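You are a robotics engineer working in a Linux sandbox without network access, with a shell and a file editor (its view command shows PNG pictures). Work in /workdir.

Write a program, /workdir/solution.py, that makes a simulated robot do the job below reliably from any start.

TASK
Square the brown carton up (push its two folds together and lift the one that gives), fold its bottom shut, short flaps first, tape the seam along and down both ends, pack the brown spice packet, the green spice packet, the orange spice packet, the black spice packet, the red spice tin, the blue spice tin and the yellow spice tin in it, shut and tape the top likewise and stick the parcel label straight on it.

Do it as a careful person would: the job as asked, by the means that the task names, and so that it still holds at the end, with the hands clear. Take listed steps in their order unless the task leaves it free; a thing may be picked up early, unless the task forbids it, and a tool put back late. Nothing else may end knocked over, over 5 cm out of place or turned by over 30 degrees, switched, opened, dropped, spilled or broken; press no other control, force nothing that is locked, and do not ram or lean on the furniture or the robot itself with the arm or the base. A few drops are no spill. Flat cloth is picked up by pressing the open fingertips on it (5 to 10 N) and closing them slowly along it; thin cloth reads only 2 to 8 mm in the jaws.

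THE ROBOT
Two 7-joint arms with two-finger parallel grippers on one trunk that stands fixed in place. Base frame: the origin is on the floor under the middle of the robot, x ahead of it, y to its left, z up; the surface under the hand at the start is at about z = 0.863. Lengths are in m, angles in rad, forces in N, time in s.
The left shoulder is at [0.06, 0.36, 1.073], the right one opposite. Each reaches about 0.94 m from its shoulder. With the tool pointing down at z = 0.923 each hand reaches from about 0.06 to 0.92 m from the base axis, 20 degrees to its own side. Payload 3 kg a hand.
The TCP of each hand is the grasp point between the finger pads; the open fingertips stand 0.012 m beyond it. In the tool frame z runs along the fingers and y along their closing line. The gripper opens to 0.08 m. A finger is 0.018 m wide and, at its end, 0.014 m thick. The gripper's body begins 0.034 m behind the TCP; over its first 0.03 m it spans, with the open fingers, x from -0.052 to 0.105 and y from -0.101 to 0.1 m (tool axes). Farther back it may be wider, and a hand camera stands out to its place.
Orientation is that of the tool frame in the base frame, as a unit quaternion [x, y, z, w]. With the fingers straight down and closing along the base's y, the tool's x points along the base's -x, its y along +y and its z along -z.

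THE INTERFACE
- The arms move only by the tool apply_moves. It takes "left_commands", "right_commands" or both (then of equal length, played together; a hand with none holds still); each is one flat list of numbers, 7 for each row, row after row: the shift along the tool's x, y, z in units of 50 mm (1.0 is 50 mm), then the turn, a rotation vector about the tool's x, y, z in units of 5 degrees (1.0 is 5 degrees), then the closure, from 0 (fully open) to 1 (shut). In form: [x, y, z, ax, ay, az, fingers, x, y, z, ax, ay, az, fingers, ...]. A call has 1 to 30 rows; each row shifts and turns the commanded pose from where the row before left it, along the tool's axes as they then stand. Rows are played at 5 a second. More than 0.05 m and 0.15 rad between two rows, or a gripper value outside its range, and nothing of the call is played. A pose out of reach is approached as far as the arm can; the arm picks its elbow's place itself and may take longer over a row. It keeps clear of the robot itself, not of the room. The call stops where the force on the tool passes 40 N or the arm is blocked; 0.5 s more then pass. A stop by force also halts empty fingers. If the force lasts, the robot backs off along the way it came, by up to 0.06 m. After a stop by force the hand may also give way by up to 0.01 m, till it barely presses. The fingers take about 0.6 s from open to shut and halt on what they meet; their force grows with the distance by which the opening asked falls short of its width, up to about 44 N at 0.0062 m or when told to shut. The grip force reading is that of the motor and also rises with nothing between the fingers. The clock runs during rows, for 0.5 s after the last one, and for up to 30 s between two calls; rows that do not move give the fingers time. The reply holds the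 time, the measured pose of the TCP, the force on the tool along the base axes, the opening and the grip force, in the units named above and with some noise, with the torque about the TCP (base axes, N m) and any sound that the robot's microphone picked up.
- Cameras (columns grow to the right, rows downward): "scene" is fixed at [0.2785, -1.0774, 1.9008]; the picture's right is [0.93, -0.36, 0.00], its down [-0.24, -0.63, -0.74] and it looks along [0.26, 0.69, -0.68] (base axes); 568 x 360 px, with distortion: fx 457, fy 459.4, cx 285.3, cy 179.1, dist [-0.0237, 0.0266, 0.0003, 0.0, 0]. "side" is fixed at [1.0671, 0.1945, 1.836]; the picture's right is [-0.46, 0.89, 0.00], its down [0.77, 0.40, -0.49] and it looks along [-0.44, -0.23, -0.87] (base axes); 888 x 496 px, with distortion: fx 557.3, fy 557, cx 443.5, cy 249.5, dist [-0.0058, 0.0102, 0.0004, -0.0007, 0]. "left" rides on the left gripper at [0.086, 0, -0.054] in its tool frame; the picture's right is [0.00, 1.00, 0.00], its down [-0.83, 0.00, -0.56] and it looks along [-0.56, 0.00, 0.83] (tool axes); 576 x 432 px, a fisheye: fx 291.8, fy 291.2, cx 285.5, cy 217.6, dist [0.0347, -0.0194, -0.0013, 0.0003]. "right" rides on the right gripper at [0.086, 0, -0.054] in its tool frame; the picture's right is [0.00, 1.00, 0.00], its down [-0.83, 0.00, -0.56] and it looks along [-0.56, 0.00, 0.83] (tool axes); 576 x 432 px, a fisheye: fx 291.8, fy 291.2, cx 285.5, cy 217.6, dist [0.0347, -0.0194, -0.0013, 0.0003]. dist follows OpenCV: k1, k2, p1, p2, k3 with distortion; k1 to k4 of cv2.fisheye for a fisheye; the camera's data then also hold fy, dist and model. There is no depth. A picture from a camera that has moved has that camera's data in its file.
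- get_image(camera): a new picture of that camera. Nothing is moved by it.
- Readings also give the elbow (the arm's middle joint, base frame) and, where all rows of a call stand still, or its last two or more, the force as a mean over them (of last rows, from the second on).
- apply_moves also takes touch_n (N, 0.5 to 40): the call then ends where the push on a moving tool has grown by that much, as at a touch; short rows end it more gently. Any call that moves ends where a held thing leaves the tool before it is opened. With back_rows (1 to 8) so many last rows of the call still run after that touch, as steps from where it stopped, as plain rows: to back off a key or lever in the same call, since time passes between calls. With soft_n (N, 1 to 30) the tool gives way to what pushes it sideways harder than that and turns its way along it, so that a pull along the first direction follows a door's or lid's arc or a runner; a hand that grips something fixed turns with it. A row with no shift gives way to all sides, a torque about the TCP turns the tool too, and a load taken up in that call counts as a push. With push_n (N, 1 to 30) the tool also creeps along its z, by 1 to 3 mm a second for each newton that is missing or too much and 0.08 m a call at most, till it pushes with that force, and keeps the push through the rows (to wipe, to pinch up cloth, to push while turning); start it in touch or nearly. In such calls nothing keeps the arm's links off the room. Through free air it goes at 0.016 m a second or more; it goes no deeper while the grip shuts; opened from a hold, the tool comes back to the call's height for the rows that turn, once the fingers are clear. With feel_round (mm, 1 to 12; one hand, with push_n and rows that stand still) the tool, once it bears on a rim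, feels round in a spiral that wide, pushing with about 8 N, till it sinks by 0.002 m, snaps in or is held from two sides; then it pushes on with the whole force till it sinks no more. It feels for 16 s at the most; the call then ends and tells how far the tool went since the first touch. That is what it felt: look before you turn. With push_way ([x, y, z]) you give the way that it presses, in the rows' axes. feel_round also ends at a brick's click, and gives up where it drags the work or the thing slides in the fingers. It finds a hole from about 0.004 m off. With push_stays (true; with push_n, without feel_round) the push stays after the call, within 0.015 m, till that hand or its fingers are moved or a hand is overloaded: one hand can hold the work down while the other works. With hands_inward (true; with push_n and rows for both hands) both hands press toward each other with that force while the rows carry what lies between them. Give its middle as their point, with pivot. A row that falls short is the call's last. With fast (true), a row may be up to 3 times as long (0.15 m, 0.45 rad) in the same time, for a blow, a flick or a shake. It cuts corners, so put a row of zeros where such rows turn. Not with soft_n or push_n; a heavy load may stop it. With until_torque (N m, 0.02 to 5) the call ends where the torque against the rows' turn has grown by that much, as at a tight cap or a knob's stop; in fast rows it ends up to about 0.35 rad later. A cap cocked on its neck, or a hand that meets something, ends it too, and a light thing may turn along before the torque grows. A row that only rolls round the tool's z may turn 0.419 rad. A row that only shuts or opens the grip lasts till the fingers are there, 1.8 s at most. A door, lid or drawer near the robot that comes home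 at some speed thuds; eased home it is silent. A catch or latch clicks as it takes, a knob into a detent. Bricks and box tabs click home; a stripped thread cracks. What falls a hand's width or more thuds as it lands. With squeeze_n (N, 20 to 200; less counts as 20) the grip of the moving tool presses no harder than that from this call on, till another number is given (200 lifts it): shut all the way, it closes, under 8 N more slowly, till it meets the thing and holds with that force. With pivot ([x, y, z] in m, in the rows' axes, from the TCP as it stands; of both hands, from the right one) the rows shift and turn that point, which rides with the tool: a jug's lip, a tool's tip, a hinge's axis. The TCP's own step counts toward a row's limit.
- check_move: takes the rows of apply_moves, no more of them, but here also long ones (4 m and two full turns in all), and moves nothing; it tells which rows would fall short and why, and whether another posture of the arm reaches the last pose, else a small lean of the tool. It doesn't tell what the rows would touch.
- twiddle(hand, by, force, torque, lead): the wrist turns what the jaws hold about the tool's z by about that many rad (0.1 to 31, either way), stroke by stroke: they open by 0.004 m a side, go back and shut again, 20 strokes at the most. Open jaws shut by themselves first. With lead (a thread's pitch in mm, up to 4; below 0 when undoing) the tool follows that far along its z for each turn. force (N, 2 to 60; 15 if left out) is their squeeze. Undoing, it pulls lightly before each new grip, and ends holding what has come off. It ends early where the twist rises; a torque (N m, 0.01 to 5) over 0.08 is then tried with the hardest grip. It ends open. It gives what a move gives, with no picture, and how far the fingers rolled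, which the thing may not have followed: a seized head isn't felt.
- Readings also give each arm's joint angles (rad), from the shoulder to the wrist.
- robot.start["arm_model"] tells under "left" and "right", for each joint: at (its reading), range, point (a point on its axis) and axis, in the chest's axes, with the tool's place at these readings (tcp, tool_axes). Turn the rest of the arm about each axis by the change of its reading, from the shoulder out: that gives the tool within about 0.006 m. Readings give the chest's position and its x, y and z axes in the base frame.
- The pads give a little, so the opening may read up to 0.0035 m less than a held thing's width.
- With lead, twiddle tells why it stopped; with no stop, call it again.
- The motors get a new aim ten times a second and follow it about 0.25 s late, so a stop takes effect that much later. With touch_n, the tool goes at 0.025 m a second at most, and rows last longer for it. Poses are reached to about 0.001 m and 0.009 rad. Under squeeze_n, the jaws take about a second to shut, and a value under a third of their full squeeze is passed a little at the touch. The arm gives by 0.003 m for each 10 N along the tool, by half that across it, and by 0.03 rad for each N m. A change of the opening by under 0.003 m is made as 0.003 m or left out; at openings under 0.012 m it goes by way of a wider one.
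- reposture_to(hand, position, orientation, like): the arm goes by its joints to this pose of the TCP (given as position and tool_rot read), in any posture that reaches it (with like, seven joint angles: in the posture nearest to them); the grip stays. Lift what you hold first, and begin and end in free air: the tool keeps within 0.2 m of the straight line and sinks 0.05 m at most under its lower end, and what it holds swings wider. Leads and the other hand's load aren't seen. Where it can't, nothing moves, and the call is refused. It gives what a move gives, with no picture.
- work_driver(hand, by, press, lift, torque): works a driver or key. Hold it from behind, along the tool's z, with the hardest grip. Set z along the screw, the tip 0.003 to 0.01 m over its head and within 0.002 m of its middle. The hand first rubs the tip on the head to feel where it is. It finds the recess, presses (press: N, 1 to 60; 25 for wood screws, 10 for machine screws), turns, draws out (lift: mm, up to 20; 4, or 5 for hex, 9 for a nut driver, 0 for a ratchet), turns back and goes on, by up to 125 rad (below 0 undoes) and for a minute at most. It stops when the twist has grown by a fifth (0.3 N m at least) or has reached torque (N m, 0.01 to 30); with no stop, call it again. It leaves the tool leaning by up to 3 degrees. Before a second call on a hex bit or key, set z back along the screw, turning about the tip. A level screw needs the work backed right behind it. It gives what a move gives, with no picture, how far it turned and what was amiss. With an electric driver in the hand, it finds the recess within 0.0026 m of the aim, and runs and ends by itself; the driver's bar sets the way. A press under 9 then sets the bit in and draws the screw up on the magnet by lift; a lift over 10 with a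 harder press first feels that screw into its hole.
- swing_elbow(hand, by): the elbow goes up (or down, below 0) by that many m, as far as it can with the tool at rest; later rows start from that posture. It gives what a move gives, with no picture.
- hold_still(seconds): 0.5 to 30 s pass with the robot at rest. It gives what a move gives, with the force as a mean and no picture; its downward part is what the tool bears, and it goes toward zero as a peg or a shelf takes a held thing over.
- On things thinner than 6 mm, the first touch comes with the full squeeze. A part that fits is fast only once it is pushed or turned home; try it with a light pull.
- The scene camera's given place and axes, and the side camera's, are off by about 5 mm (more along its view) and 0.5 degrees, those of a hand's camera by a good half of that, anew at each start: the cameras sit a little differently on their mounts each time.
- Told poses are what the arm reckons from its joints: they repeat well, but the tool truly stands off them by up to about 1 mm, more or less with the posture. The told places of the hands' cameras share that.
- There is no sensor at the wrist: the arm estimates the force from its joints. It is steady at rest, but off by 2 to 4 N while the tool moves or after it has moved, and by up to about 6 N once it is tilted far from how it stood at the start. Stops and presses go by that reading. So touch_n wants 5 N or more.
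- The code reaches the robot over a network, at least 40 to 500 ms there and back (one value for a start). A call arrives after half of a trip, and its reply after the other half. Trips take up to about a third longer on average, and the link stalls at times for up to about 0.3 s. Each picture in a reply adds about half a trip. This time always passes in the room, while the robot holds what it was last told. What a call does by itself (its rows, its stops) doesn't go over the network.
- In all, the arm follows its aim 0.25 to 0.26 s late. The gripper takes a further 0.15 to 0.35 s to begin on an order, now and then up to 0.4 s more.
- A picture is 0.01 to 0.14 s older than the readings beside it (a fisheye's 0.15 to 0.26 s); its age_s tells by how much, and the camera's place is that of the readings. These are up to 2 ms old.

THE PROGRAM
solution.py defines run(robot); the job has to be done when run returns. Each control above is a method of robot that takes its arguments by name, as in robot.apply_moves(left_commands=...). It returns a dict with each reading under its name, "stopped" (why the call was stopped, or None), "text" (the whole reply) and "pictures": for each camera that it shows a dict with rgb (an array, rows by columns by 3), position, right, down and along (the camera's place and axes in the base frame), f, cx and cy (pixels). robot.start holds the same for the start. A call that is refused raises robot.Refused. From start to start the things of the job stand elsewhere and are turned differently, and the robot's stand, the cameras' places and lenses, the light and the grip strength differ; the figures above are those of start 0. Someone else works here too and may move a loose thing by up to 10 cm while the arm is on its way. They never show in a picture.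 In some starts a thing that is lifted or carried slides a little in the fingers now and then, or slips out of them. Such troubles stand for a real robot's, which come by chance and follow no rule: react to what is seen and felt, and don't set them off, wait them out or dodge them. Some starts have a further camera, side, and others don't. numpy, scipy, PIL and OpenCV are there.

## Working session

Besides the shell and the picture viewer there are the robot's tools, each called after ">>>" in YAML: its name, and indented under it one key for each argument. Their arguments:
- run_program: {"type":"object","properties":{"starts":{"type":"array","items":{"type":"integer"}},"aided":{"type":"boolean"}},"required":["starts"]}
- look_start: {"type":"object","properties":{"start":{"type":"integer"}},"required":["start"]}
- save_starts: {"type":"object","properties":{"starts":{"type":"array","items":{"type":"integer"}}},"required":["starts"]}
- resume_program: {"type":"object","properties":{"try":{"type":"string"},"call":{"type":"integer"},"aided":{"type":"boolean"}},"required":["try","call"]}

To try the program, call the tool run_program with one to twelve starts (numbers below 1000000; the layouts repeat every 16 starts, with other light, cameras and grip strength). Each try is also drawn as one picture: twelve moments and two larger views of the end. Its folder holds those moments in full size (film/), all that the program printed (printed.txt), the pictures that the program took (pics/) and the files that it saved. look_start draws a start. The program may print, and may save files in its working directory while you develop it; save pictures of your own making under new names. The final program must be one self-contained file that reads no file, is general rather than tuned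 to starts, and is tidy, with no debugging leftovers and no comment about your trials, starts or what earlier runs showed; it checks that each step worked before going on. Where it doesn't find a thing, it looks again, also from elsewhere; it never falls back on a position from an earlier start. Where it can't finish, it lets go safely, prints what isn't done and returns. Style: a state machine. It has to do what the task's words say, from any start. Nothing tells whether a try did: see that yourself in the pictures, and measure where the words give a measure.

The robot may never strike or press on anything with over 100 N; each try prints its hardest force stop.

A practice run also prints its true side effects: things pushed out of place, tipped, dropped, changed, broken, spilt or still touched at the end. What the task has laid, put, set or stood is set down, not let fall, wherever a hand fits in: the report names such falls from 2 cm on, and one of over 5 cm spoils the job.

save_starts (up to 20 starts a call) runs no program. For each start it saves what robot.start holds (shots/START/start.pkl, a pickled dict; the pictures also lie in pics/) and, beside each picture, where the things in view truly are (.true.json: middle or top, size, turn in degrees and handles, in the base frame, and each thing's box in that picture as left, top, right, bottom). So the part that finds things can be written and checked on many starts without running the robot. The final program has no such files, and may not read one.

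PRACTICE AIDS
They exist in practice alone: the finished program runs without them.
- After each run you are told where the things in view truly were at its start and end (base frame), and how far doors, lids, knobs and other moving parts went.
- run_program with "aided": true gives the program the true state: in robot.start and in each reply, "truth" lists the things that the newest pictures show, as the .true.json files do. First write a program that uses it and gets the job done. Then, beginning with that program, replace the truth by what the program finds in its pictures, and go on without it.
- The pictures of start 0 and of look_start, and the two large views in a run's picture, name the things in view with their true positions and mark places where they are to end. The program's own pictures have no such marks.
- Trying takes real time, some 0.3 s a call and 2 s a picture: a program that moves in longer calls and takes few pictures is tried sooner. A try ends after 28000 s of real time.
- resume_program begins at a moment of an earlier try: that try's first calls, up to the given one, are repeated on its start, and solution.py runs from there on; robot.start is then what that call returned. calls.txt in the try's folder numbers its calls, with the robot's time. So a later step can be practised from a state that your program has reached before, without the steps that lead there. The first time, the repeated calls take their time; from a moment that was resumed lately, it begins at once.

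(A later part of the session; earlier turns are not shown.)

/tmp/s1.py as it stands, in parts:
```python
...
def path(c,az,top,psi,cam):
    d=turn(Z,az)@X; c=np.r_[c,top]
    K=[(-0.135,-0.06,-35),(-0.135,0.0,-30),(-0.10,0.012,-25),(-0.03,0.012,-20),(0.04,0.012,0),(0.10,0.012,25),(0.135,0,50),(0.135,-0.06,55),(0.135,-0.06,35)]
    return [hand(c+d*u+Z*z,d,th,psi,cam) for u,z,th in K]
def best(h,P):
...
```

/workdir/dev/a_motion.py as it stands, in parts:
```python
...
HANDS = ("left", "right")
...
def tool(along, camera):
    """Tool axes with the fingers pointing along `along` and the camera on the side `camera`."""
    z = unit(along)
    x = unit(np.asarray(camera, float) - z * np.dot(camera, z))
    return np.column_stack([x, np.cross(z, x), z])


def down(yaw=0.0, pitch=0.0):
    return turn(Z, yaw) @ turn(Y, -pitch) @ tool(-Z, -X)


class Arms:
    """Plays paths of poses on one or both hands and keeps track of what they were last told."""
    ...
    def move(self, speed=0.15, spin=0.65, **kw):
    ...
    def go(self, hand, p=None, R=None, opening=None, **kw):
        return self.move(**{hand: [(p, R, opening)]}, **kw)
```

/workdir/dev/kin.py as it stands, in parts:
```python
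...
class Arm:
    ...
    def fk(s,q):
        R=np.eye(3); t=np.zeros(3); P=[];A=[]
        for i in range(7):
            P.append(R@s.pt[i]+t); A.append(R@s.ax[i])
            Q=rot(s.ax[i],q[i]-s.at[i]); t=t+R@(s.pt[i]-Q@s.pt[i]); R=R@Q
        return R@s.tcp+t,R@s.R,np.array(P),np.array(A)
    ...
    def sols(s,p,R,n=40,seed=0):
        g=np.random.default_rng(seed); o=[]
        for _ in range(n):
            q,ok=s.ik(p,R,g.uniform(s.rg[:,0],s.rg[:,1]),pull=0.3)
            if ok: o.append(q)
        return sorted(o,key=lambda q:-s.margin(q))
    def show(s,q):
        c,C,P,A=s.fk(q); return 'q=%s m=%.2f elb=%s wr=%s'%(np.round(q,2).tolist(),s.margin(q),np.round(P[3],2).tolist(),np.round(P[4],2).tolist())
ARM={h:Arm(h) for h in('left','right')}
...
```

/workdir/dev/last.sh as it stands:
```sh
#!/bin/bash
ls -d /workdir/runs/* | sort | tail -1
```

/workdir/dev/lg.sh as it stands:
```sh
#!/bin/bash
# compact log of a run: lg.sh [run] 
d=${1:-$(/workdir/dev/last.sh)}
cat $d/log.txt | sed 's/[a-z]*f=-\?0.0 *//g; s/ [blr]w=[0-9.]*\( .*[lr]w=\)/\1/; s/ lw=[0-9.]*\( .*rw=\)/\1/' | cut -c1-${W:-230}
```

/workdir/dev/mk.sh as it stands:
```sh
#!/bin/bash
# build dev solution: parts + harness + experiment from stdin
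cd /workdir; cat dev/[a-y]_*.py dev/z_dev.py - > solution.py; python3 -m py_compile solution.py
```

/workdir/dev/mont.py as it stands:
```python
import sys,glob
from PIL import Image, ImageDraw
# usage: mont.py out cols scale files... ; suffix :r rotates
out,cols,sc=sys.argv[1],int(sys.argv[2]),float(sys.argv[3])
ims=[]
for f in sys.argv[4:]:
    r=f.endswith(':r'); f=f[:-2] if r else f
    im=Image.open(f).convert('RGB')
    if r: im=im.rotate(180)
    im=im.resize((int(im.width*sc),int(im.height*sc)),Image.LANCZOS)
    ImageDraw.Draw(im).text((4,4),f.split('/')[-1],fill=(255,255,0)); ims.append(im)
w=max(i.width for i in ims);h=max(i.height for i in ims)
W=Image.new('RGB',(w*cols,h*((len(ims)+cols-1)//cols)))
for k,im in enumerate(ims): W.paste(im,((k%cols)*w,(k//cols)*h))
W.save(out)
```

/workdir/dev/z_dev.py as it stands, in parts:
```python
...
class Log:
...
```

```bash
cd /workdir; cat >> dev/kin.py <<'E'
def balls(h,q):
    "spheres (centre, radius) covering the arm"
    c,C,P,A=ARM[h].fk(q); o=[]
    def seg(p,q,r,n): o.extend((p+(q-p)*t,r) for t in np.linspace(0,1,n))
    seg(P[1]-[0,0,0.25],P[1],0.07,3); seg(P[1],P[2],0.065,5); seg(P[2],P[3],0.065,2)
    f=P[4]-A[4]*np.dot(P[4]-P[3],A[4]); seg(P[3],f,0.062,2); seg(f,P[4],0.058,7)
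    w=c-0.207*C[:,2]; seg(P[4],w,0.058,2); seg(w-0.04*C[:,2],c-0.12*C[:,2],0.047,4)
    seg(c+C@[0,-0.075,-0.068],c+C@[0,0.075,-0.068],0.033,5); o.append((c+C@[0.09,0,-0.066],0.026)); o.append((c+C@[-0.04,0,-0.063],0.024)); o.append((c+C@[0,0,-0.01],0.02))
    return np.array([x[0] for x in o]),np.array([x[1] for x in o])
def gap(a,b): return (np.linalg.norm(a[0][:,None]-b[0][None],axis=2)-a[1][:,None]-b[1][None]).min()
E
cat > /tmp/s2.py <<'E'
import sys; sys.path.insert(0,'/tmp'); from s1 import *
cam=int(sys.argv[1]); h='right'
for az in (120,135,150,165,180,195):
    for psi in ((0,20,35) if cam<0 else (0,25,45)):
        o=[]
        for c in ((0.5,-0.05),(0.58,-0.05),(0.58,0.05),(0.64,0.05)):
            m=[]
            for top in (T+0.19,T+0.108):
                r=best(h,path(c,az,top,psi,cam)); m.append('  -  ' if r is None else '%.2f/%+.1f'%(r[0],r[2][3][4]))
                if r is None: break
            o.append(' '.join(m).ljust(20))
        if any('/' in x for x in o): print(cam,az,psi,'|'.join(o),flush=True)
E
(timeout 560 python3 /tmp/s2.py 1 > /tmp/l.txt &) ; timeout 560 python3 /tmp/s2.py -1; sleep 8; cat /tmp/l.txt
```

```text
-1 120 0 0.14/+2.6   -       |0.10/+2.6   -       |0.15/+2.7   -       |0.17/+2.7   -       
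-1 120 20 0.49/-1.9 0.39/-2.2 |0.47/-1.8 0.48/-2.1 |0.52/-2.0 0.35/-2.3 |0.51/-1.9 0.44/-2.2 
-1 120 35 0.56/-0.1 0.49/-0.7 |0.55/-0.5 0.46/-0.6 |0.69/-0.2 0.50/-0.3 |0.43/-1.5 0.40/-1.6 
-1 135 0 0.19/-2.6 0.01/-2.7 |0.07/-2.3   -       |0.17/-2.5   -       |0.08/-2.4   -       
-1 135 20 0.30/-1.5 0.32/+2.1 |0.26/-1.4 0.22/+2.1 |0.33/-1.6 0.31/+2.2 |0.27/-1.4 0.21/+2.1 
-1 135 35 0.36/-0.6 0.30/-0.7 |0.34/-0.5 0.26/-0.7 |0.44/-0.3 0.33/-0.5 |0.31/-1.2 0.25/-1.2 
-1 150 20 0.25/+2.0 0.17/+2.0 |0.16/-1.0 0.08/-1.0 |0.20/-1.2 0.16/+2.1 |0.15/-1.0 0.08/+2.0 
-1 150 35 0.26/-0.6 0.25/+1.8 |0.20/-0.9 0.12/+1.7 |0.26/-1.0 0.19/-1.0 |  -                 
-1 165 0 0.05/+2.2   -       |0.14/+2.1 0.21/+2.1 |0.10/+2.3 0.02/+2.3 |  -                 
-1 165 20 0.17/+1.9 0.00/+1.9 |0.01/+1.9   -       |0.00/-0.8   -       |  -                 
-1 165 35 0.12/-0.8 0.22/+1.8 |  -                 |  -                 |  -                 
-1 180 0   -                 |0.00/+2.1 0.10/+1.2 |  -                 |  -                 
1 120 0 0.00/-2.6   -       |0.02/-2.6   -       |0.00/-2.7   -       |0.08/+2.7   -       
1 120 25 0.37/-1.7 0.39/-2.0 |0.39/-1.7 0.41/-1.9 |0.45/-1.9 0.43/-2.1 |0.46/-1.8 0.44/-2.0 
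1 120 45 0.35/-1.3 0.38/-1.4 |0.38/-1.3 0.40/-1.4 |0.45/-1.4 0.44/-1.5 |0.44/-1.3 0.41/-1.4 
1 135 0 0.16/-2.4 0.00/-2.6 |0.06/-2.3   -       |0.14/-2.5   -       |0.06/-2.4   -       
1 135 25 0.36/-1.4 0.33/-1.6 |0.36/-1.3 0.34/+1.6 |0.37/-1.5 0.32/-1.6 |0.35/-1.4 0.30/-1.5 
1 135 45 0.35/-1.1 0.37/-1.2 |0.36/-1.1 0.37/-1.1 |0.43/-1.2 0.40/-1.2 |0.41/-1.1 0.38/-1.1 
1 150 25 0.33/+2.0 0.28/-1.1 |0.32/-1.0 0.31/-0.9 |0.36/-1.1 0.32/-1.1 |0.34/-1.0 0.30/-1.0 
1 150 45 0.38/+0.8 0.36/-0.9 |0.54/+1.1 0.40/+1.2 |0.74/+1.2 0.79/+1.2 |  -                 
1 165 0   -                 |  -                 |0.00/+1.2   -       |  -                 
1 165 25 0.12/-0.7 0.05/-0.7 |0.26/-0.7 0.08/-0.6 |  -                 |  -                 
1 165 45 0.18/-0.8 0.21/+1.2 |  -                 |  -                 |  -                 
1 180 0   -                 |0.09/+1.8 0.04/+1.9 |  -                 |  -                 
1 180 25 0.02/-0.5   -       |  -                 |  -                 |  -                 
```

```bash
cd /workdir; cat > /tmp/s3.py <<'E'
import sys; sys.path.insert(0,'/tmp'); from s1 import *
a=ARM['right']
for cam in(-1,1):
  for p,R in path((0.58,0.0),180,T+0.108,0,cam)[::2]+path((0.58,0.0),180,T+0.108,0,cam)[7:8]:
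    S=a.sols(p,R,30); print(cam,np.round(p,2),len(S))
    seen=[]
    for q in S:
        if any(np.abs(q-s)[3:].max()<0.8 for s in seen): continue
        seen.append(q); print('     ',a.show(q))
E
python3 /tmp/s3.py
```

```text
-1 [ 0.85 -0.    1.05] 0
-1 [ 0.79 -0.    1.15] 8
      q=[0.44, 0.8, -0.34, 1.18, 1.86, 1.48, 1.65] m=0.43 elb=[0.33, -0.27, 1.24] wr=[0.71, -0.21, 1.18]
      q=[-0.26, 0.95, 0.88, 1.19, 1.03, 1.02, 1.69] m=0.39 elb=[0.35, -0.37, 1.21] wr=[0.71, -0.21, 1.17]
-1 [0.57 0.   1.18] 9
      q=[-0.82, 0.19, 1.22, 2.1, 1.66, 1.15, 0.92] m=0.93 elb=[0.18, -0.37, 1.38] wr=[0.5, -0.21, 1.23]
      q=[2.18, -1.13, -1.41, 2.18, 0.77, 0.37, 1.23] m=0.60 elb=[0.29, -0.54, 1.22] wr=[0.49, -0.21, 1.21]
      q=[-1.46, -0.89, 1.48, 2.18, 2.39, 1.98, 1.24] m=0.48 elb=[0.11, -0.11, 1.28] wr=[0.49, -0.21, 1.21]
-1 [0.32 0.   1.12] 15
      q=[1.35, -0.65, -0.64, 2.81, 1.97, 0.77, -0.32] m=0.23 elb=[0.08, -0.51, 1.36] wr=[0.27, -0.21, 1.2]
      q=[2.1, -1.58, -1.61, 2.59, -2.41, -0.02, -3.21] m=0.15 elb=[0.29, -0.59, 1.07] wr=[0.38, -0.21, 1.06]
      q=[2.07, -1.35, -1.54, 2.96, -0.51, -0.37, 1.31] m=0.08 elb=[0.28, -0.59, 1.14] wr=[0.24, -0.21, 1.07]
      q=[2.18, -1.73, -1.2, 2.9, 0.88, -0.44, 0.1] m=0.00 elb=[0.3, -0.58, 1.05] wr=[0.24, -0.21, 1.17]
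-1 [0.36 0.   1.09] 16
      q=[-1.27, 0.92, 1.95, 2.69, 1.81, 0.46, -0.27] m=0.35 elb=[0.2, -0.56, 1.29] wr=[0.33, -0.21, 1.17]
      q=[0.4, -0.33, 0.15, 2.76, 2.03, 1.26, 0.04] m=0.28 elb=[0.03, -0.36, 1.4] wr=[0.31, -0.21, 1.16]
      q=[-0.98, 1.54, 1.5, 2.42, -2.68, -0.15, -2.69] m=0.19 elb=[0.3, -0.58, 1.08] wr=[0.44, -0.21, 1.05]
      q=[2.06, -1.5, -1.6, 2.88, -0.32, -0.24, 1.27] m=0.16 elb=[0.28, -0.6, 1.09] wr=[0.28, -0.21, 1.06]
      q=[-1.05, 1.67, 1.37, 2.6, -1.89, -0.02, -3.65] m=0.00 elb=[0.29, -0.59, 1.03] wr=[0.37, -0.21, 1.0]
      q=[-1.01, 1.33, 1.36, 2.74, -1.19, -0.34, 2.08] m=0.00 elb=[0.29, -0.58, 1.13] wr=[0.32, -0.21, 1.01]
-1 [0.3  0.   1.05] 15
      q=[1.5, -0.51, -0.86, 2.86, 2.04, 0.91, -0.63] m=0.18 elb=[0.11, -0.47, 1.37] wr=[0.27, -0.21, 1.13]
      q=[-0.97, 1.35, 1.29, 2.95, -0.78, -0.48, 1.21] m=0.09 elb=[0.3, -0.57, 1.12] wr=[0.23, -0.21, 1.0]
      q=[-0.47, -0.93, 1.25, 2.98, 2.56, 1.81, 0.01] m=0.06 elb=[-0.12, -0.18, 1.28] wr=[0.23, -0.21, 1.1]
      q=[-1.05, 1.7, 1.34, 2.6, -2.66, -0.01, -3.27] m=0.03 elb=[0.28, -0.59, 1.01] wr=[0.37, -0.21, 0.99]
      q=[-0.52, -1.73, 1.78, 3.01, -2.86, 1.95, 0.75] m=0.00 elb=[-0.17, -0.14, 1.01] wr=[0.22, -0.21, 1.04]
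1 [ 0.85 -0.    1.05] 0
1 [ 0.79 -0.    1.15] 15
      q=[0.36, 0.78, -0.21, 1.17, 1.78, 1.43, -1.51] m=0.95 elb=[0.33, -0.28, 1.24] wr=[0.71, -0.21, 1.18]
      q=[-2.26, -1.2, 1.84, 1.24, 2.66, 1.84, -1.26] m=0.20 elb=[0.31, -0.18, 1.17] wr=[0.7, -0.21, 1.16]
      q=[2.7, -1.3, -1.71, 1.24, 0.34, 0.8, -1.2] m=0.17 elb=[0.37, -0.42, 1.15] wr=[0.7, -0.21, 1.15]
      q=[0.88, 1.72, -1.88, 1.25, -2.82, 1.88, -0.88] m=0.01 elb=[0.32, -0.17, 1.05] wr=[0.71, -0.21, 1.12]
      q=[-0.41, 1.73, 1.88, 1.24, -0.48, 0.83, -0.81] m=0.00 elb=[0.38, -0.41, 1.05] wr=[0.71, -0.21, 1.12]
1 [0.57 0.   1.18] 7
      q=[-0.99, 0.44, 1.49, 2.1, 1.5, 0.93, -2.23] m=0.93 elb=[0.21, -0.43, 1.36] wr=[0.5, -0.21, 1.23]
      q=[-1.48, -1.11, 1.44, 2.2, 2.59, 2.09, -1.77] m=0.27 elb=[0.12, -0.08, 1.22] wr=[0.49, -0.21, 1.2]
      q=[-0.86, 1.73, 1.74, 2.18, -0.72, 0.35, -0.86] m=0.00 elb=[0.33, -0.55, 1.04] wr=[0.51, -0.21, 1.12]
1 [0.32 0.   1.12] 13
      q=[1.07, -0.56, -0.39, 2.82, 2.0, 0.92, -3.39] m=0.21 elb=[0.04, -0.47, 1.38] wr=[0.26, -0.21, 1.19]
      q=[-1.02, 1.52, 1.6, 2.54, -2.68, -0.05, 0.28] m=0.19 elb=[0.29, -0.59, 1.09] wr=[0.4, -0.21, 1.09]
      q=[-1.05, 1.21, 1.52, 2.9, -0.88, -0.44, -1.47] m=0.13 elb=[0.28, -0.58, 1.18] wr=[0.27, -0.21, 1.05]
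      q=[-1.11, 1.32, 1.98, 2.64, 2.23, 0.03, 2.08] m=0.00 elb=[0.26, -0.59, 1.18] wr=[0.33, -0.21, 1.21]
1 [0.36 0.   1.09] 13
      q=[1.01, -0.35, -0.44, 2.74, 1.96, 1.09, -3.18] m=0.29 elb=[0.07, -0.41, 1.4] wr=[0.31, -0.21, 1.16]
      q=[-0.98, 1.54, 1.5, 2.42, -2.67, -0.15, 0.45] m=0.19 elb=[0.3, -0.58, 1.08] wr=[0.44, -0.21, 1.05]
      q=[-1.07, 1.46, 1.47, 2.85, -0.6, -0.25, -1.63] m=0.19 elb=[0.28, -0.6, 1.1] wr=[0.28, -0.21, 1.04]
      q=[2.23, -1.06, -1.84, 2.67, -1.35, -0.58, -0.78] m=0.00 elb=[0.3, -0.54, 1.21] wr=[0.34, -0.21, 1.0]
1 [0.3  0.   1.05] 11
      q=[0.85, -0.36, -0.2, 2.89, 2.11, 1.17, -3.64] m=0.01 elb=[0.05, -0.4, 1.4] wr=[0.26, -0.21, 1.13]
      q=[-1.04, 1.66, 1.4, 2.57, -2.86, -0.03, 0.14] m=0.00 elb=[0.29, -0.59, 1.03] wr=[0.38, -0.21, 1.01]
      q=[-0.91, 1.22, 1.25, 2.91, -0.97, -0.58, -1.71] m=0.00 elb=[0.31, -0.55, 1.16] wr=[0.24, -0.21, 0.98]
      q=[2.63, 1.73, -1.36, 3.01, -2.86, 1.95, -2.39] m=0.00 elb=[-0.17, -0.14, 1.01] wr=[0.22, -0.21, 1.04]
      q=[-1.16, 1.17, 1.82, 2.76, 2.06, 0.29, 2.08] m=0.00 elb=[0.25, -0.59, 1.22] wr=[0.31, -0.21, 1.14]
```

```bash
cd /workdir
dev/mk.sh <<'E'
def run(robot):
    r=Log(robot); a=Arms(r); T=0.863
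    M=np.array([0.5,-0.028,T]); e=-Y; n=X
    H=1.047
    S={'left':-1,'right':1}
    R=tool(-Z,X)
    def P(h,u,z): return M+S[h]*e*(0.12-u+0.054)+(H+z+0.012-T)*Z
    for hold in (0.5,30,30):
        a.move(**{h:[(P(h,0.027,0.045),R),(P(h,0.027,-0.005),R)] for h in HANDS},speed=0.06)
        r.hold_still(seconds=hold); r.get_image(camera='scene')
        a.move(**{h:[(P(h,0.027,0.06),R)] for h in HANDS},speed=0.06); r.get_image(camera='scene')
    r.hold_still(seconds=20); r.get_image(camera='scene')
    for z in (-0.02,-0.03):
        a.move(**{h:[(P(h,0.027,z),R)] for h in HANDS},speed=0.06); r.get_image(camera='scene')
        a.move(**{h:[(P(h,0.027,0.06),R)] for h in HANDS},speed=0.06); r.get_image(camera='scene')
E
```

```text
(no output)
```

>>> resume_program:
  try: "runs/013_start12"
  call: 90
  aided: true

```text
start 12: the program ran to its end; ended at 254 s after 25 calls; force stops 0; side effects: none; picture: runs/014_start12/film.png
truly, at the start (base frame, m): brown carton middle [0.602, 0.064, 0.865], turned -101.0 degrees; spice packet middle [0.744, 0.444, 0.882], turned 120.0 degrees; brown carton inside top [0.558, 0.072, 0.951], turned -101.0 degrees; spice packet middle [0.47, 0.273, 0.882], turned -100.0 degrees; spice packet middle [0.468, 0.425, 0.882], turned 10.0 degrees; spice packet middle [0.712, 0.275, 0.882], turned -146.0 degrees; spice tin middle [0.392, 0.135, 0.882], turned -170.0 degrees; spice tin middle [0.362, 0.234, 0.882], turned -122.0 degrees; spice tin middle [0.604, 0.298, 0.882], turned -111.0 degrees; parcel label middle [0.671, -0.505, 0.938], turned -93.0 degrees; brown carton back top flap middle [0.663, -0.12, 0.875], turned to 0.0 degrees (shut 90.0, open 0.0); brown carton back wall middle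 [0.571, -0.103, 0.875], turned to 178.0 degrees (shut 90.0, open 0.0); brown carton right top flap middle [0.653, -0.154, 0.868], turned to -0.0 degrees (shut 90.0, open 0.0); brown carton front top flap middle [0.694, 0.047, 0.865], turned to 0.0 degrees (shut 90.0, open 0.0); brown carton back bottom flap middle [0.479, -0.086, 0.875], turned to 0.0 degrees (shut 90.0, open 0.0); brown carton left top flap middle [0.697, 0.082, 0.872], turned to 0.0 degrees (shut 90.0, open 0.0)
truly, at the end (base frame, m): brown carton middle [0.413, -0.026, 0.999], turned -89.0 degrees; spice packet middle [0.744, 0.444, 0.882], turned 120.0 degrees; brown carton inside top [0.5, -0.024, 1.044], turned -89.0 degrees; spice packet middle [0.47, 0.273, 0.882], turned -100.0 degrees; spice packet middle [0.468, 0.425, 0.882], turned 10.0 degrees; spice packet middle [0.712, 0.275, 0.882], turned -146.0 degrees; spice tin middle [0.392, 0.135, 0.882], turned -170.0 degrees; spice tin middle [0.362, 0.234, 0.882], turned -122.0 degrees; spice tin middle [0.604, 0.298, 0.882], turned -111.0 degrees; parcel label middle [0.671, -0.505, 0.938], turned -93.0 degrees; brown carton left bottom flap middle [0.497, 0.051, 1.049], turned to 86.8 degrees (shut 90.0, open 0.0); brown carton right bottom flap middle [0.504, -0.106, 1.049], turned to 87.0 degrees (shut 90.0, open 0.0); brown carton left wall middle [0.497, 0.095, 0.999], turned to 87.7 degrees (shut 90.0, open 0.0); brown carton right wall middle [0.503, -0.149, 0.999], turned to 87.7 degrees (shut 90.0, open 0.0); brown carton front bottom flap middle [0.414, -0.026, 1.093], turned to 0.9 degrees (shut 90.0, open 0.0); brown carton back bottom flap middle [0.586, -0.028, 1.093], turned to 1.0 degrees (shut 90.0, open 0.0)
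truly, parts that move: brown carton back top flap turns from 90 (shut) to 0 (open) degrees: 0 at the start, 0 to 0 on the way, 0 at the end; brown carton back wall turns from 90 (shut) to 0 (open) degrees: 178 at the start, 91.3 to 178 on the way, 92.3 at the end; brown carton right top flap turns from 90 (shut) to 0 (open) degrees: -0 at the start, -0 to -0 on the way, -0 at the end; brown carton front top flap turns from 90 (shut) to 0 (open) degrees: 0 at the start, 0 to 0 on the way, 0 at the end; brown carton back bottom flap turns from 90 (shut) to 0 (open) degrees: 0 at the start, 0 to 3.6 on the way, 1 at the end; brown carton left top flap turns from 90 (shut) to 0 (open) degrees: 0 at the start, 0 to 0 on the way, 0 at the end; brown carton right bottom flap turns from 90 (shut) to 0 (open) degrees: -0.5 at the start, -0.5 to 153.2 on the way, 87 at the end; brown carton left bottom flap turns from 90 (shut) to 0 (open) degrees: 1 at the start, 0.3 to 149.7 on the way, 86.8 at the end
```

```bash
cd /workdir; W=200 dev/lg.sh | grep -v 'img scene'
```

```text
#1  t152 L(0.5002,0.1163,1.0595) F(-2.2,-6.2,8.0) o0.0801 R(0.5010,-0.1720,1.0596) F(0.7,8.4,7.4) o0.0801 C(0.413,-0.026,0.999) y-89 t90 fbf=1.0 lbf=89.8 rbf=89.0 rw=88.7  
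#2 hold_still t153 L(0.5002,0.1163,1.0595) F(-2.1,-6.5,7.8) o0.0801 R(0.5010,-0.1720,1.0596) F(0.2,8.7,7.8) o0.0801 C(0.413,-0.026,0.999) y-89 t90 fbf=1.0 lbf=89.9 rbf=89.0 rw=88.7  
#4  t155 L(0.4996,0.1184,1.1191) F(-0.6,-1.2,-0.7) o0.0801 R(0.5001,-0.1750,1.1188) F(-0.7,0.2,-1.3) o0.0801 C(0.413,-0.026,0.999) y-89 t90 bbf=1.4 fbf=1.0 lbf=47.4 rbf=47.0 rw=88.5  
#6  t157 L(0.5005,0.1166,1.0588) F(-0.8,-5.7,10.6) o0.0801 R(0.5013,-0.1728,1.0592) F(-2.0,4.2,9.6) o0.0801 C(0.414,-0.026,0.999) y-89 t90 fbf=1.0 lbf=91.8 rbf=90.0 rw=88.5  
#7 hold_still t188 L(0.5005,0.1167,1.0585) F(-0.5,-5.9,10.0) o0.0801 R(0.5013,-0.1728,1.0589) F(-1.2,4.4,8.4) o0.0801 C(0.414,-0.026,0.999) y-89 t90 fbf=1.0 lbf=92.5 rbf=91.0 rw=88.5  
#9  t190 L(0.4998,0.1189,1.1186) F(-1.7,0.1,-1.9) o0.0801 R(0.5001,-0.1752,1.1189) F(-0.3,2.6,-0.3) o0.0801 C(0.413,-0.026,0.999) y-89 t90 bbf=1.3 fbf=1.0 lbf=54.8 rbf=53.9 rw=88.4  
#11  t192 L(0.5001,0.1169,1.0583) F(-2.8,-4.9,8.5) o0.0801 R(0.5007,-0.1729,1.0586) F(-1.4,5.1,8.3) o0.0801 C(0.413,-0.026,0.999) y-89 t90 fbf=1.0 lbf=93.8 rbf=91.7 rw=88.4  
#12 hold_still t222 L(0.5001,0.1169,1.0582) F(-1.9,-4.5,8.3) o0.0801 R(0.5006,-0.1730,1.0586) F(-1.2,4.7,8.2) o0.0801 C(0.413,-0.026,0.999) y-89 t90 fbf=0.9 lbf=93.9 rbf=91.7 rw=88.4  
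#14  t224 L(0.4999,0.1185,1.1191) F(-1.8,-1.4,-1.5) o0.0801 R(0.5009,-0.1752,1.1186) F(-1.0,1.7,-1.0) o0.0801 C(0.413,-0.026,0.999) y-89 t90 bbf=1.3 fbf=0.9 lbf=55.7 rbf=54.2 rw=88.3  
#16 hold_still t245 L(0.4996,0.1187,1.1188) F(-1.5,-1.7,-1.2) o0.0801 R(0.5008,-0.1752,1.1185) F(-1.1,1.6,-0.7) o0.0801 C(0.413,-0.026,0.999) y-89 t90 bbf=1.3 fbf=0.9 lbf=55.7 rbf=54.2 rw=88.3  
#18  t247 L(0.5006,0.1176,1.0441) F(-2.7,-1.5,9.4) o0.0801 R(0.5006,-0.1735,1.0437) F(-0.2,5.4,9.4) o0.0801 C(0.414,-0.026,0.999) y-89 t90 fbf=0.9 lbf=132.8 rbf=136.5 rw=88.2  
#20  t249 L(0.4993,0.1187,1.1195) F(-0.4,-1.4,-1.8) o0.0801 R(0.5001,-0.1754,1.1182) F(-1.8,1.3,-1.5) o0.0801 C(0.413,-0.026,0.999) y-89 t90 bbf=1.3 fbf=0.9 lbf=68.1 rbf=73.1 rw=88.0  
#22  t251 L(0.5000,0.1179,1.0318) F(-1.5,-4.5,5.1) o0.0801 R(0.5005,-0.1734,1.0317) F(-2.9,2.1,5.6) o0.0801 C(0.414,-0.025,0.999) y-89 t90 lbf=149.7 rbf=153.2 rw=87.9  
#24  t254 L(0.4999,0.1185,1.1187) F(-1.8,-1.8,-1.8) o0.0801 R(0.5004,-0.1757,1.1186) F(-1.1,1.3,-1.6) o0.0801 C(0.413,-0.026,0.999) y-89 t90 bbf=1.0 fbf=0.9 lbf=86.8 rbf=87.0 rw=87.7  
```

```bash
cd /workdir
dev/mk.sh <<'E'
def run(robot):
    r=Log(robot); a=Arms(r); T=0.863
    M=np.array([0.5,-0.027,T]); e=-Y
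    H=1.0505
    N={'left':X,'right':-X}
    t=math.radians(25)
    R={h:tool(-Z*math.cos(t)-N[h]*math.sin(t),N[h]) for h in HANDS}
    def P(h,u,z): return M+N[h]*(0.0875-u)+(H+z-T)*Z-R[h]@[-0.009,0,0.012]
    a.move(**{h:[(a.aim[h][0]+0.08*Z,None,0.05)] for h in HANDS})
    a.go('right',a.aim['right'][0]-0.05*Y,down(90),spin=0.7)
    a.move(left=[(P('left',-0.03,0.14),R['left'])],right=[(P('right',-0.03,0.14),R['right'])])
    a.move(**{h:[(P(h,-0.02,0.05),R[h])] for h in HANDS})
    for g in (0,20,40,55,70,80,86,90):
        s,c=math.sin(math.radians(g)),math.cos(math.radians(g))
        a.move(**{h:[(P(h,0.05*s-0.002*c,0.05*c+0.002*s),R[h])] for h in HANDS},speed=0.06); r.get_image(camera='scene')
        if a.last['stopped']: break
E
```

```text
(no output)
```

>>> resume_program:
  try: "runs/014_start12"
  call: 95
  aided: true

```text
start 12: the program ran to its end; ended at 166 s after 8 calls; force stops 1, the hardest at 44 N; side effects: parcel back bottom is still touched; parcel front bottom is still touched; picture: runs/015_start12/film.png
truly, at the start (base frame, m): brown carton middle [0.602, 0.064, 0.865], turned -101.0 degrees; spice packet middle [0.744, 0.444, 0.882], turned 120.0 degrees; brown carton inside top [0.558, 0.072, 0.951], turned -101.0 degrees; spice packet middle [0.47, 0.273, 0.882], turned -100.0 degrees; spice packet middle [0.468, 0.425, 0.882], turned 10.0 degrees; spice packet middle [0.712, 0.275, 0.882], turned -146.0 degrees; spice tin middle [0.392, 0.135, 0.882], turned -170.0 degrees; spice tin middle [0.362, 0.234, 0.882], turned -122.0 degrees; spice tin middle [0.604, 0.298, 0.882], turned -111.0 degrees; parcel label middle [0.671, -0.505, 0.938], turned -93.0 degrees; brown carton back top flap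 middle [0.663, -0.12, 0.875], turned to 0.0 degrees (shut 90.0, open 0.0); brown carton back wall middle [0.571, -0.103, 0.875], turned to 178.0 degrees (shut 90.0, open 0.0); brown carton right top flap middle [0.653, -0.154, 0.868], turned to -0.0 degrees (shut 90.0, open 0.0); brown carton front top flap middle [0.694, 0.047, 0.865], turned to 0.0 degrees (shut 90.0, open 0.0); brown carton back bottom flap middle [0.479, -0.086, 0.875], turned to 0.0 degrees (shut 90.0, open 0.0); brown carton left top flap middle [0.697, 0.082, 0.872], turned to 0.0 degrees (shut 90.0, open 0.0)
truly, at the end (base frame, m): brown carton middle [0.415, -0.029, 0.999], turned -90.0 degrees; spice packet middle [0.744, 0.444, 0.882], turned 120.0 degrees; spice packet middle [0.47, 0.273, 0.882], turned -100.0 degrees; spice packet middle [0.468, 0.425, 0.882], turned 10.0 degrees; spice packet middle [0.712, 0.275, 0.882], turned -146.0 degrees; spice tin middle [0.392, 0.135, 0.882], turned -170.0 degrees; spice tin middle [0.362, 0.234, 0.882], turned -122.0 degrees; spice tin middle [0.604, 0.298, 0.882], turned -111.0 degrees; parcel label middle [0.671, -0.505, 0.938], turned -93.0 degrees; brown carton front bottom flap middle [0.417, -0.029, 1.093], turned to 3.3 degrees (shut 90.0, open 0.0); brown carton back bottom flap middle [0.586, -0.028, 1.093], turned to 3.3 degrees (shut 90.0, open 0.0); brown carton back wall middle [0.588, -0.028, 0.999], turned to 90.1 degrees (shut 90.0, open 0.0); brown carton left bottom flap middle [0.501, 0.062, 1.075], turned to 47.4 degrees (shut 90.0, open 0.0); brown carton right bottom flap middle [0.502, -0.119, 1.076], turned to 46.9 degrees (shut 90.0, open 0.0); brown carton left wall middle [0.5, 0.094, 0.999], turned to 89.9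 degrees (shut 90.0, open 0.0); brown carton right wall middle [0.503, -0.15, 0.999], turned to 89.9 degrees (shut 90.0, open 0.0)
truly, parts that move: brown carton back top flap turns from 90 (shut) to 0 (open) degrees: 0 at the start, 0 to 0 on the way, 0 at the end; brown carton back wall turns from 90 (shut) to 0 (open) degrees: 178 at the start, 90.1 to 178 on the way, 90.1 at the end; brown carton right top flap turns from 90 (shut) to 0 (open) degrees: -0 at the start, -0 to -0 on the way, -0 at the end; brown carton front top flap turns from 90 (shut) to 0 (open) degrees: 0 at the start, 0 to 0 on the way, 0 at the end; brown carton back bottom flap turns from 90 (shut) to 0 (open) degrees: 0 at the start, 0 to 3.3 on the way, 3.3 at the end; brown carton left top flap turns from 90 (shut) to 0 (open) degrees: 0 at the start, 0 to 0 on the way, 0 at the end; brown carton left bottom flap turns from 90 (shut) to 0 (open) degrees: 41 at the start, 41 to 89.9 on the way, 47.4 at the end; brown carton right bottom flap turns from 90 (shut) to 0 (open) degrees: 36.3 at the start, 36.3 to 89 on the way, 46.9 at the end
```

```bash
cd /workdir; W=260 dev/lg.sh | grep -v 'img scene';  d=$(dev/last.sh); python3 dev/mont.py v/a.png 3 1 $(ls $d/pics/*scene.png | tail -6)
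```

```text
#1  t156 L(0.4998,0.1193,1.1998) F(-0.4,-0.7,-0.7) o0.0500 R(0.5001,-0.1750,1.1990) F(-0.7,1.7,-0.3) o0.0500 C(0.413,-0.026,0.999) y-89 t90 bbf=1.4 fbf=1.0 lbf=47.4 rbf=47.0 rw=88.5  
#2  t159 R(0.5003,-0.2245,1.1995) F(-0.7,1.6,-1.1) o0.0500 C(0.413,-0.026,0.999) y-89 t90 bbf=1.4 fbf=1.0 lbf=47.4 rbf=47.0 rw=88.5  
#3  t162 L(0.6068,-0.0001,1.1985) F(-1.4,-0.6,-1.4) o0.0500 R(0.3891,-0.0567,1.1977) F(0.2,0.7,0.1) o0.0500 C(0.413,-0.026,0.999) y-89 t90 bbf=1.4 fbf=1.0 lbf=47.4 lw=88.5 rbf=47.0  left hand out of reach, approached as far as the arm can: row 11 (row 11: the 
#4  t164 L(0.6195,-0.0257,1.1059) F(-1.3,0.1,-1.9) o0.0500 R(0.3800,-0.0276,1.1078) F(-0.2,0.4,-0.2) o0.0500 C(0.413,-0.026,0.999) y-89 t90 bbf=1.4 fbf=1.0 lbf=47.4 lw=88.5 rbf=47.0  
#5  t165 L(0.6014,-0.0251,1.1065) F(-0.6,-0.5,-1.9) o0.0500 R(0.3975,-0.0275,1.1076) F(-2.2,2.7,0.3) o0.0500 C(0.413,-0.026,0.999) y-89 t90 bbf=1.4 fbf=1.0 lbf=47.4 lw=88.5 rbf=47.0  
#7  t166 L(0.6000,-0.0184,1.1079) F(3.4,-0.7,-1.6) o0.0500 R(0.4025,-0.0238,1.1054) F(-3.2,2.0,-0.3) o0.0500 C(0.415,-0.029,0.999) y-90 t90 bbf=3.3 fbf=3.3 lbf=47.4 lw=89.9 rbf=46.9 STOP:stopped in row 2 (right hand): the force on the tool passed its limit at 
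```

>>> resume_program:
  try: "runs/014_start12"
  call: 111
  aided: true

```text
start 12: the program ran to its end; ended at 261 s after 10 calls; force stops 1, the hardest at 51 N; side effects: parcel back bottom is still touched; parcel front bottom is still touched; picture: runs/016_start12/film.png
truly, at the start (base frame, m): brown carton middle [0.602, 0.064, 0.865], turned -101.0 degrees; spice packet middle [0.744, 0.444, 0.882], turned 120.0 degrees; brown carton inside top [0.558, 0.072, 0.951], turned -101.0 degrees; spice packet middle [0.47, 0.273, 0.882], turned -100.0 degrees; spice packet middle [0.468, 0.425, 0.882], turned 10.0 degrees; spice packet middle [0.712, 0.275, 0.882], turned -146.0 degrees; spice tin middle [0.392, 0.135, 0.882], turned -170.0 degrees; spice tin middle [0.362, 0.234, 0.882], turned -122.0 degrees; spice tin middle [0.604, 0.298, 0.882], turned -111.0 degrees; parcel label middle [0.671, -0.505, 0.938], turned -93.0 degrees; brown carton back top flap middle [0.663, -0.12, 0.875], turned to 0.0 degrees (shut 90.0, open 0.0); brown carton back wall middle [0.571, -0.103, 0.875], turned to 178.0 degrees (shut 90.0, open 0.0); brown carton right top flap middle [0.653, -0.154, 0.868], turned to -0.0 degrees (shut 90.0, open 0.0); brown carton front top flap middle [0.694, 0.047, 0.865], turned to 0.0 degrees (shut 90.0, open 0.0); brown carton back bottom flap middle [0.479, -0.086, 0.875], turned to 0.0 degrees (shut 90.0, open 0.0); brown carton left top flap middle [0.697, 0.082, 0.872], turned to 0.0 degrees (shut 90.0, open 0.0)
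truly, at the end (base frame, m): brown carton middle [0.415, -0.028, 0.999], turned -90.0 degrees; spice packet middle [0.744, 0.444, 0.882], turned 120.0 degrees; spice packet middle [0.47, 0.273, 0.882], turned -100.0 degrees; spice packet middle [0.468, 0.425, 0.882], turned 10.0 degrees; spice packet middle [0.712, 0.275, 0.882], turned -146.0 degrees; spice tin middle [0.392, 0.135, 0.882], turned -170.0 degrees; spice tin middle [0.362, 0.234, 0.882], turned -122.0 degrees; spice tin middle [0.604, 0.298, 0.882], turned -111.0 degrees; parcel label middle [0.671, -0.505, 0.938], turned -93.0 degrees; brown carton front bottom flap middle [0.419, -0.028, 1.093], turned to 5.8 degrees (shut 90.0, open 0.0); brown carton back bottom flap middle [0.584, -0.027, 1.093], turned to 6.4 degrees (shut 90.0, open 0.0); brown carton back wall middle [0.589, -0.027, 0.999], turned to 90.2 degrees (shut 90.0, open 0.0); brown carton left bottom flap middle [0.501, 0.054, 1.062], turned to 68.3 degrees (shut 90.0, open 0.0); brown carton right bottom flap middle [0.502, -0.109, 1.061], turned to 70.2 degrees (shut 90.0, open 0.0); brown carton left wall middle [0.501, 0.094, 0.999], turned to 89.8 degrees (shut 90.0, open 0.0); brown carton right wall middle [0.503, -0.149, 0.999], turned to 89.8 degrees (shut 90.0, open 0.0)
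truly, parts that move: brown carton back top flap turns from 90 (shut) to 0 (open) degrees: 0 at the start, 0 to 0 on the way, 0 at the end; brown carton back wall turns from 90 (shut) to 0 (open) degrees: 178 at the start, 90.2 to 178 on the way, 90.2 at the end; brown carton right top flap turns from 90 (shut) to 0 (open) degrees: -0 at the start, -0 to -0 on the way, -0 at the end; brown carton front top flap turns from 90 (shut) to 0 (open) degrees: 0 at the start, 0 to 0 on the way, 0 at the end; brown carton back bottom flap turns from 90 (shut) to 0 (open) degrees: 0 at the start, 0 to 7 on the way, 6.4 at the end; brown carton left top flap turns from 90 (shut) to 0 (open) degrees: 0 at the start, 0 to 0 on the way, 0 at the end; brown carton left bottom flap turns from 90 (shut) to 0 (open) degrees: 47.4 at the start, 47.4 to 132.9 on the way, 68.3 at the end; brown carton right bottom flap turns from 90 (shut) to 0 (open) degrees: 47 at the start, 47 to 136.6 on the way, 70.2 at the end
```

```bash
cd /workdir; W=260 dev/lg.sh | grep -v 'img scene' | tail -n +5; grep -h -o "out of reach.*" $(dev/last.sh)/log.txt | head -2
```

```text
#5  t259 L(0.6017,-0.0258,1.1077) F(-0.5,-1.3,-1.7) o0.0500 R(0.3972,-0.0273,1.1076) F(-0.4,-0.2,0.4) o0.0500 C(0.413,-0.026,0.999) y-89 t90 bbf=1.3 fbf=0.9 lbf=68.1 rbf=73.1 rw=88.0  
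#7  t260 L(0.5956,-0.0208,1.1094) F(30.6,-2.0,2.3) o0.0500 R(0.4048,-0.0248,1.1066) F(-32.7,0.6,1.9) o0.0500 C(0.414,-0.027,0.999) y-90 t90 bbf=7.0 fbf=6.3 lbf=68.3 rbf=71.5 rw=89.8  
#9  t261 L(0.5982,-0.0176,1.1076) F(1.0,-1.0,-2.7) o0.0500 R(0.4055,-0.0228,1.1043) F(-3.0,1.8,-0.2) o0.0500 C(0.415,-0.028,0.999) y-90 t90 bbf=6.4 fbf=5.8 lbf=68.3 rbf=70.4 rw=89.8 STOP:stopped in row 2 (right hand): the force on the tool passed its limit at 
out of reach, approached as far as the arm can: row 11 (row 11: the arm is stretched; short by 0.006 m and 0.017 rad)
```

>>> resume_program:
  try: "runs/014_start12"
  call: 115
  aided: true

```text
start 12: the program ran to its end; ended at 271 s after 20 calls; force stops 0; side effects: parcel back bottom is still touched; parcel front bottom is still touched; picture: runs/017_start12/film.png
truly, at the start (base frame, m): brown carton middle [0.602, 0.064, 0.865], turned -101.0 degrees; spice packet middle [0.744, 0.444, 0.882], turned 120.0 degrees; brown carton inside top [0.558, 0.072, 0.951], turned -101.0 degrees; spice packet middle [0.47, 0.273, 0.882], turned -100.0 degrees; spice packet middle [0.468, 0.425, 0.882], turned 10.0 degrees; spice packet middle [0.712, 0.275, 0.882], turned -146.0 degrees; spice tin middle [0.392, 0.135, 0.882], turned -170.0 degrees; spice tin middle [0.362, 0.234, 0.882], turned -122.0 degrees; spice tin middle [0.604, 0.298, 0.882], turned -111.0 degrees; parcel label middle [0.671, -0.505, 0.938], turned -93.0 degrees; brown carton back top flap middle [0.663, -0.12, 0.875], turned to 0.0 degrees (shut 90.0, open 0.0); brown carton back wall middle [0.571, -0.103, 0.875], turned to 178.0 degrees (shut 90.0, open 0.0); brown carton right top flap middle [0.653, -0.154, 0.868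], turned to -0.0 degrees (shut 90.0, open 0.0); brown carton front top flap middle [0.694, 0.047, 0.865], turned to 0.0 degrees (shut 90.0, open 0.0); brown carton back bottom flap middle [0.479, -0.086, 0.875], turned to 0.0 degrees (shut 90.0, open 0.0); brown carton left top flap middle [0.697, 0.082, 0.872], turned to 0.0 degrees (shut 90.0, open 0.0)
truly, at the end (base frame, m): brown carton middle [0.413, -0.027, 0.999], turned -90.0 degrees; spice packet middle [0.744, 0.444, 0.882], turned 120.0 degrees; brown carton inside top [0.5, -0.027, 1.044], turned -90.0 degrees; spice packet middle [0.47, 0.273, 0.882], turned -100.0 degrees; spice packet middle [0.468, 0.425, 0.882], turned 10.0 degrees; spice packet middle [0.712, 0.275, 0.882], turned -146.0 degrees; spice tin middle [0.392, 0.135, 0.882], turned -170.0 degrees; spice tin middle [0.362, 0.234, 0.882], turned -122.0 degrees; spice tin middle [0.604, 0.298, 0.882], turned -111.0 degrees; parcel label middle [0.671, -0.505, 0.938], turned -93.0 degrees; brown carton front bottom flap middle [0.456, -0.027, 1.05], turned to 90.3 degrees (shut 90.0, open 0.0); brown carton back bottom flap middle [0.544, -0.027, 1.05], turned to 90.3 degrees (shut 90.0, open 0.0); brown carton back wall middle [0.587, -0.027, 0.999], turned to 90.1 degrees (shut 90.0, open 0.0); brown carton left bottom flap middle [0.5, 0.051, 1.046], turned to 90.0 degrees (shut 90.0, open 0.0); brown carton right bottom flap middle [0.5, -0.106, 1.046], turned to 90.0 degrees (shut 90.0, open 0.0); brown carton left wall middle [0.5, 0.095, 0.999], turned to 89.9 degrees (shut 90.0, open 0.0)
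truly, parts that move: brown carton back top flap turns from 90 (shut) to 0 (open) degrees: 0 at the start, 0 to 0 on the way, 0 at the end; brown carton back wall turns from 90 (shut) to 0 (open) degrees: 178 at the start, 90.1 to 178 on the way, 90.1 at the end; brown carton right top flap turns from 90 (shut) to 0 (open) degrees: -0 at the start, -0 to -0 on the way, -0 at the end; brown carton front top flap turns from 90 (shut) to 0 (open) degrees: 0 at the start, 0 to 0 on the way, 0 at the end; brown carton back bottom flap turns from 90 (shut) to 0 (open) degrees: 0 at the start, 0 to 90.3 on the way, 90.3 at the end; brown carton left top flap turns from 90 (shut) to 0 (open) degrees: 0 at the start, 0 to 0 on the way, 0 at the end; brown carton left bottom flap turns from 90 (shut) to 0 (open) degrees: 68.1 at the start, 68.1 to 149.7 on the way, 90 at the end; brown carton right bottom flap turns from 90 (shut) to 0 (open) degrees: 73.1 at the start, 73.1 to 153.2 on the way, 90 at the end
```

```bash
cd /workdir; W=260 dev/lg.sh | grep -v 'img scene' | tail -n +5
```

```text
#5  t264 L(0.6027,-0.0270,1.1070) F(-0.3,-1.9,-1.3) o0.0500 R(0.3969,-0.0276,1.1085) F(-1.6,1.4,-0.4) o0.0500 C(0.413,-0.026,0.999) y-89 t90 bbf=1.0 fbf=0.9 lbf=86.8 rbf=87.0 rw=87.7  
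#7  t264 L(0.5878,-0.0271,1.1062) F(8.6,-2.6,0.3) o0.0500 R(0.4120,-0.0272,1.1067) F(-8.5,1.9,1.7) o0.0500 C(0.413,-0.026,0.999) y-90 t90 bbf=15.8 fbf=15.7 lbf=84.6 lw=88.9 rbf=84.6  
#9  t266 L(0.5720,-0.0260,1.0989) F(7.1,-0.9,2.5) o0.0500 R(0.4274,-0.0265,1.0990) F(-7.4,1.4,2.3) o0.0500 C(0.413,-0.027,0.999) y-90 t90 bbf=35.6 fbf=35.5 lbf=85.9 lw=89.9 rbf=85.9  
#11  t267 L(0.5623,-0.0262,1.0907) F(4.4,-0.5,3.6) o0.0500 R(0.4371,-0.0265,1.0907) F(-5.6,-0.6,4.6) o0.0500 C(0.413,-0.027,0.999) y-90 t90 bbf=50.6 fbf=50.5 lbf=87.3 lw=89.9 rbf=87.4  
#13  t268 L(0.5556,-0.0262,1.0802) F(2.2,0.9,6.0) o0.0500 R(0.4444,-0.0264,1.0801) F(-3.8,1.1,7.1) o0.0500 C(0.413,-0.027,0.999) y-90 t90 bbf=65.2 fbf=64.8 lbf=88.3 lw=89.9 rbf=88.3  
#15  t269 L(0.5531,-0.0263,1.0733) F(-0.1,1.1,7.9) o0.0500 R(0.4475,-0.0265,1.0730) F(-2.1,-0.1,9.6) o0.0500 C(0.413,-0.027,0.999) y-90 t90 bbf=78.0 fbf=78.3 lbf=89.1 lw=89.9 rbf=89.1  
#17  t270 L(0.5519,-0.0265,1.0677) F(-0.5,1.5,7.0) o0.0500 R(0.4485,-0.0263,1.0674) F(-2.1,-3.2,8.3) o0.0500 C(0.413,-0.027,0.999) y-90 t90 bbf=88.0 fbf=88.0 lbf=89.6 lw=89.9 rbf=89.6  
#19  t270 L(0.5518,-0.0262,1.0665) F(0.1,1.6,10.9) o0.0500 R(0.4484,-0.0265,1.0661) F(-3.7,-4.6,13.8) o0.0500 C(0.413,-0.027,0.999) y-90 t90 bbf=90.3 fbf=90.3 lbf=90.0 lw=89.9 rbf=90.0  
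```

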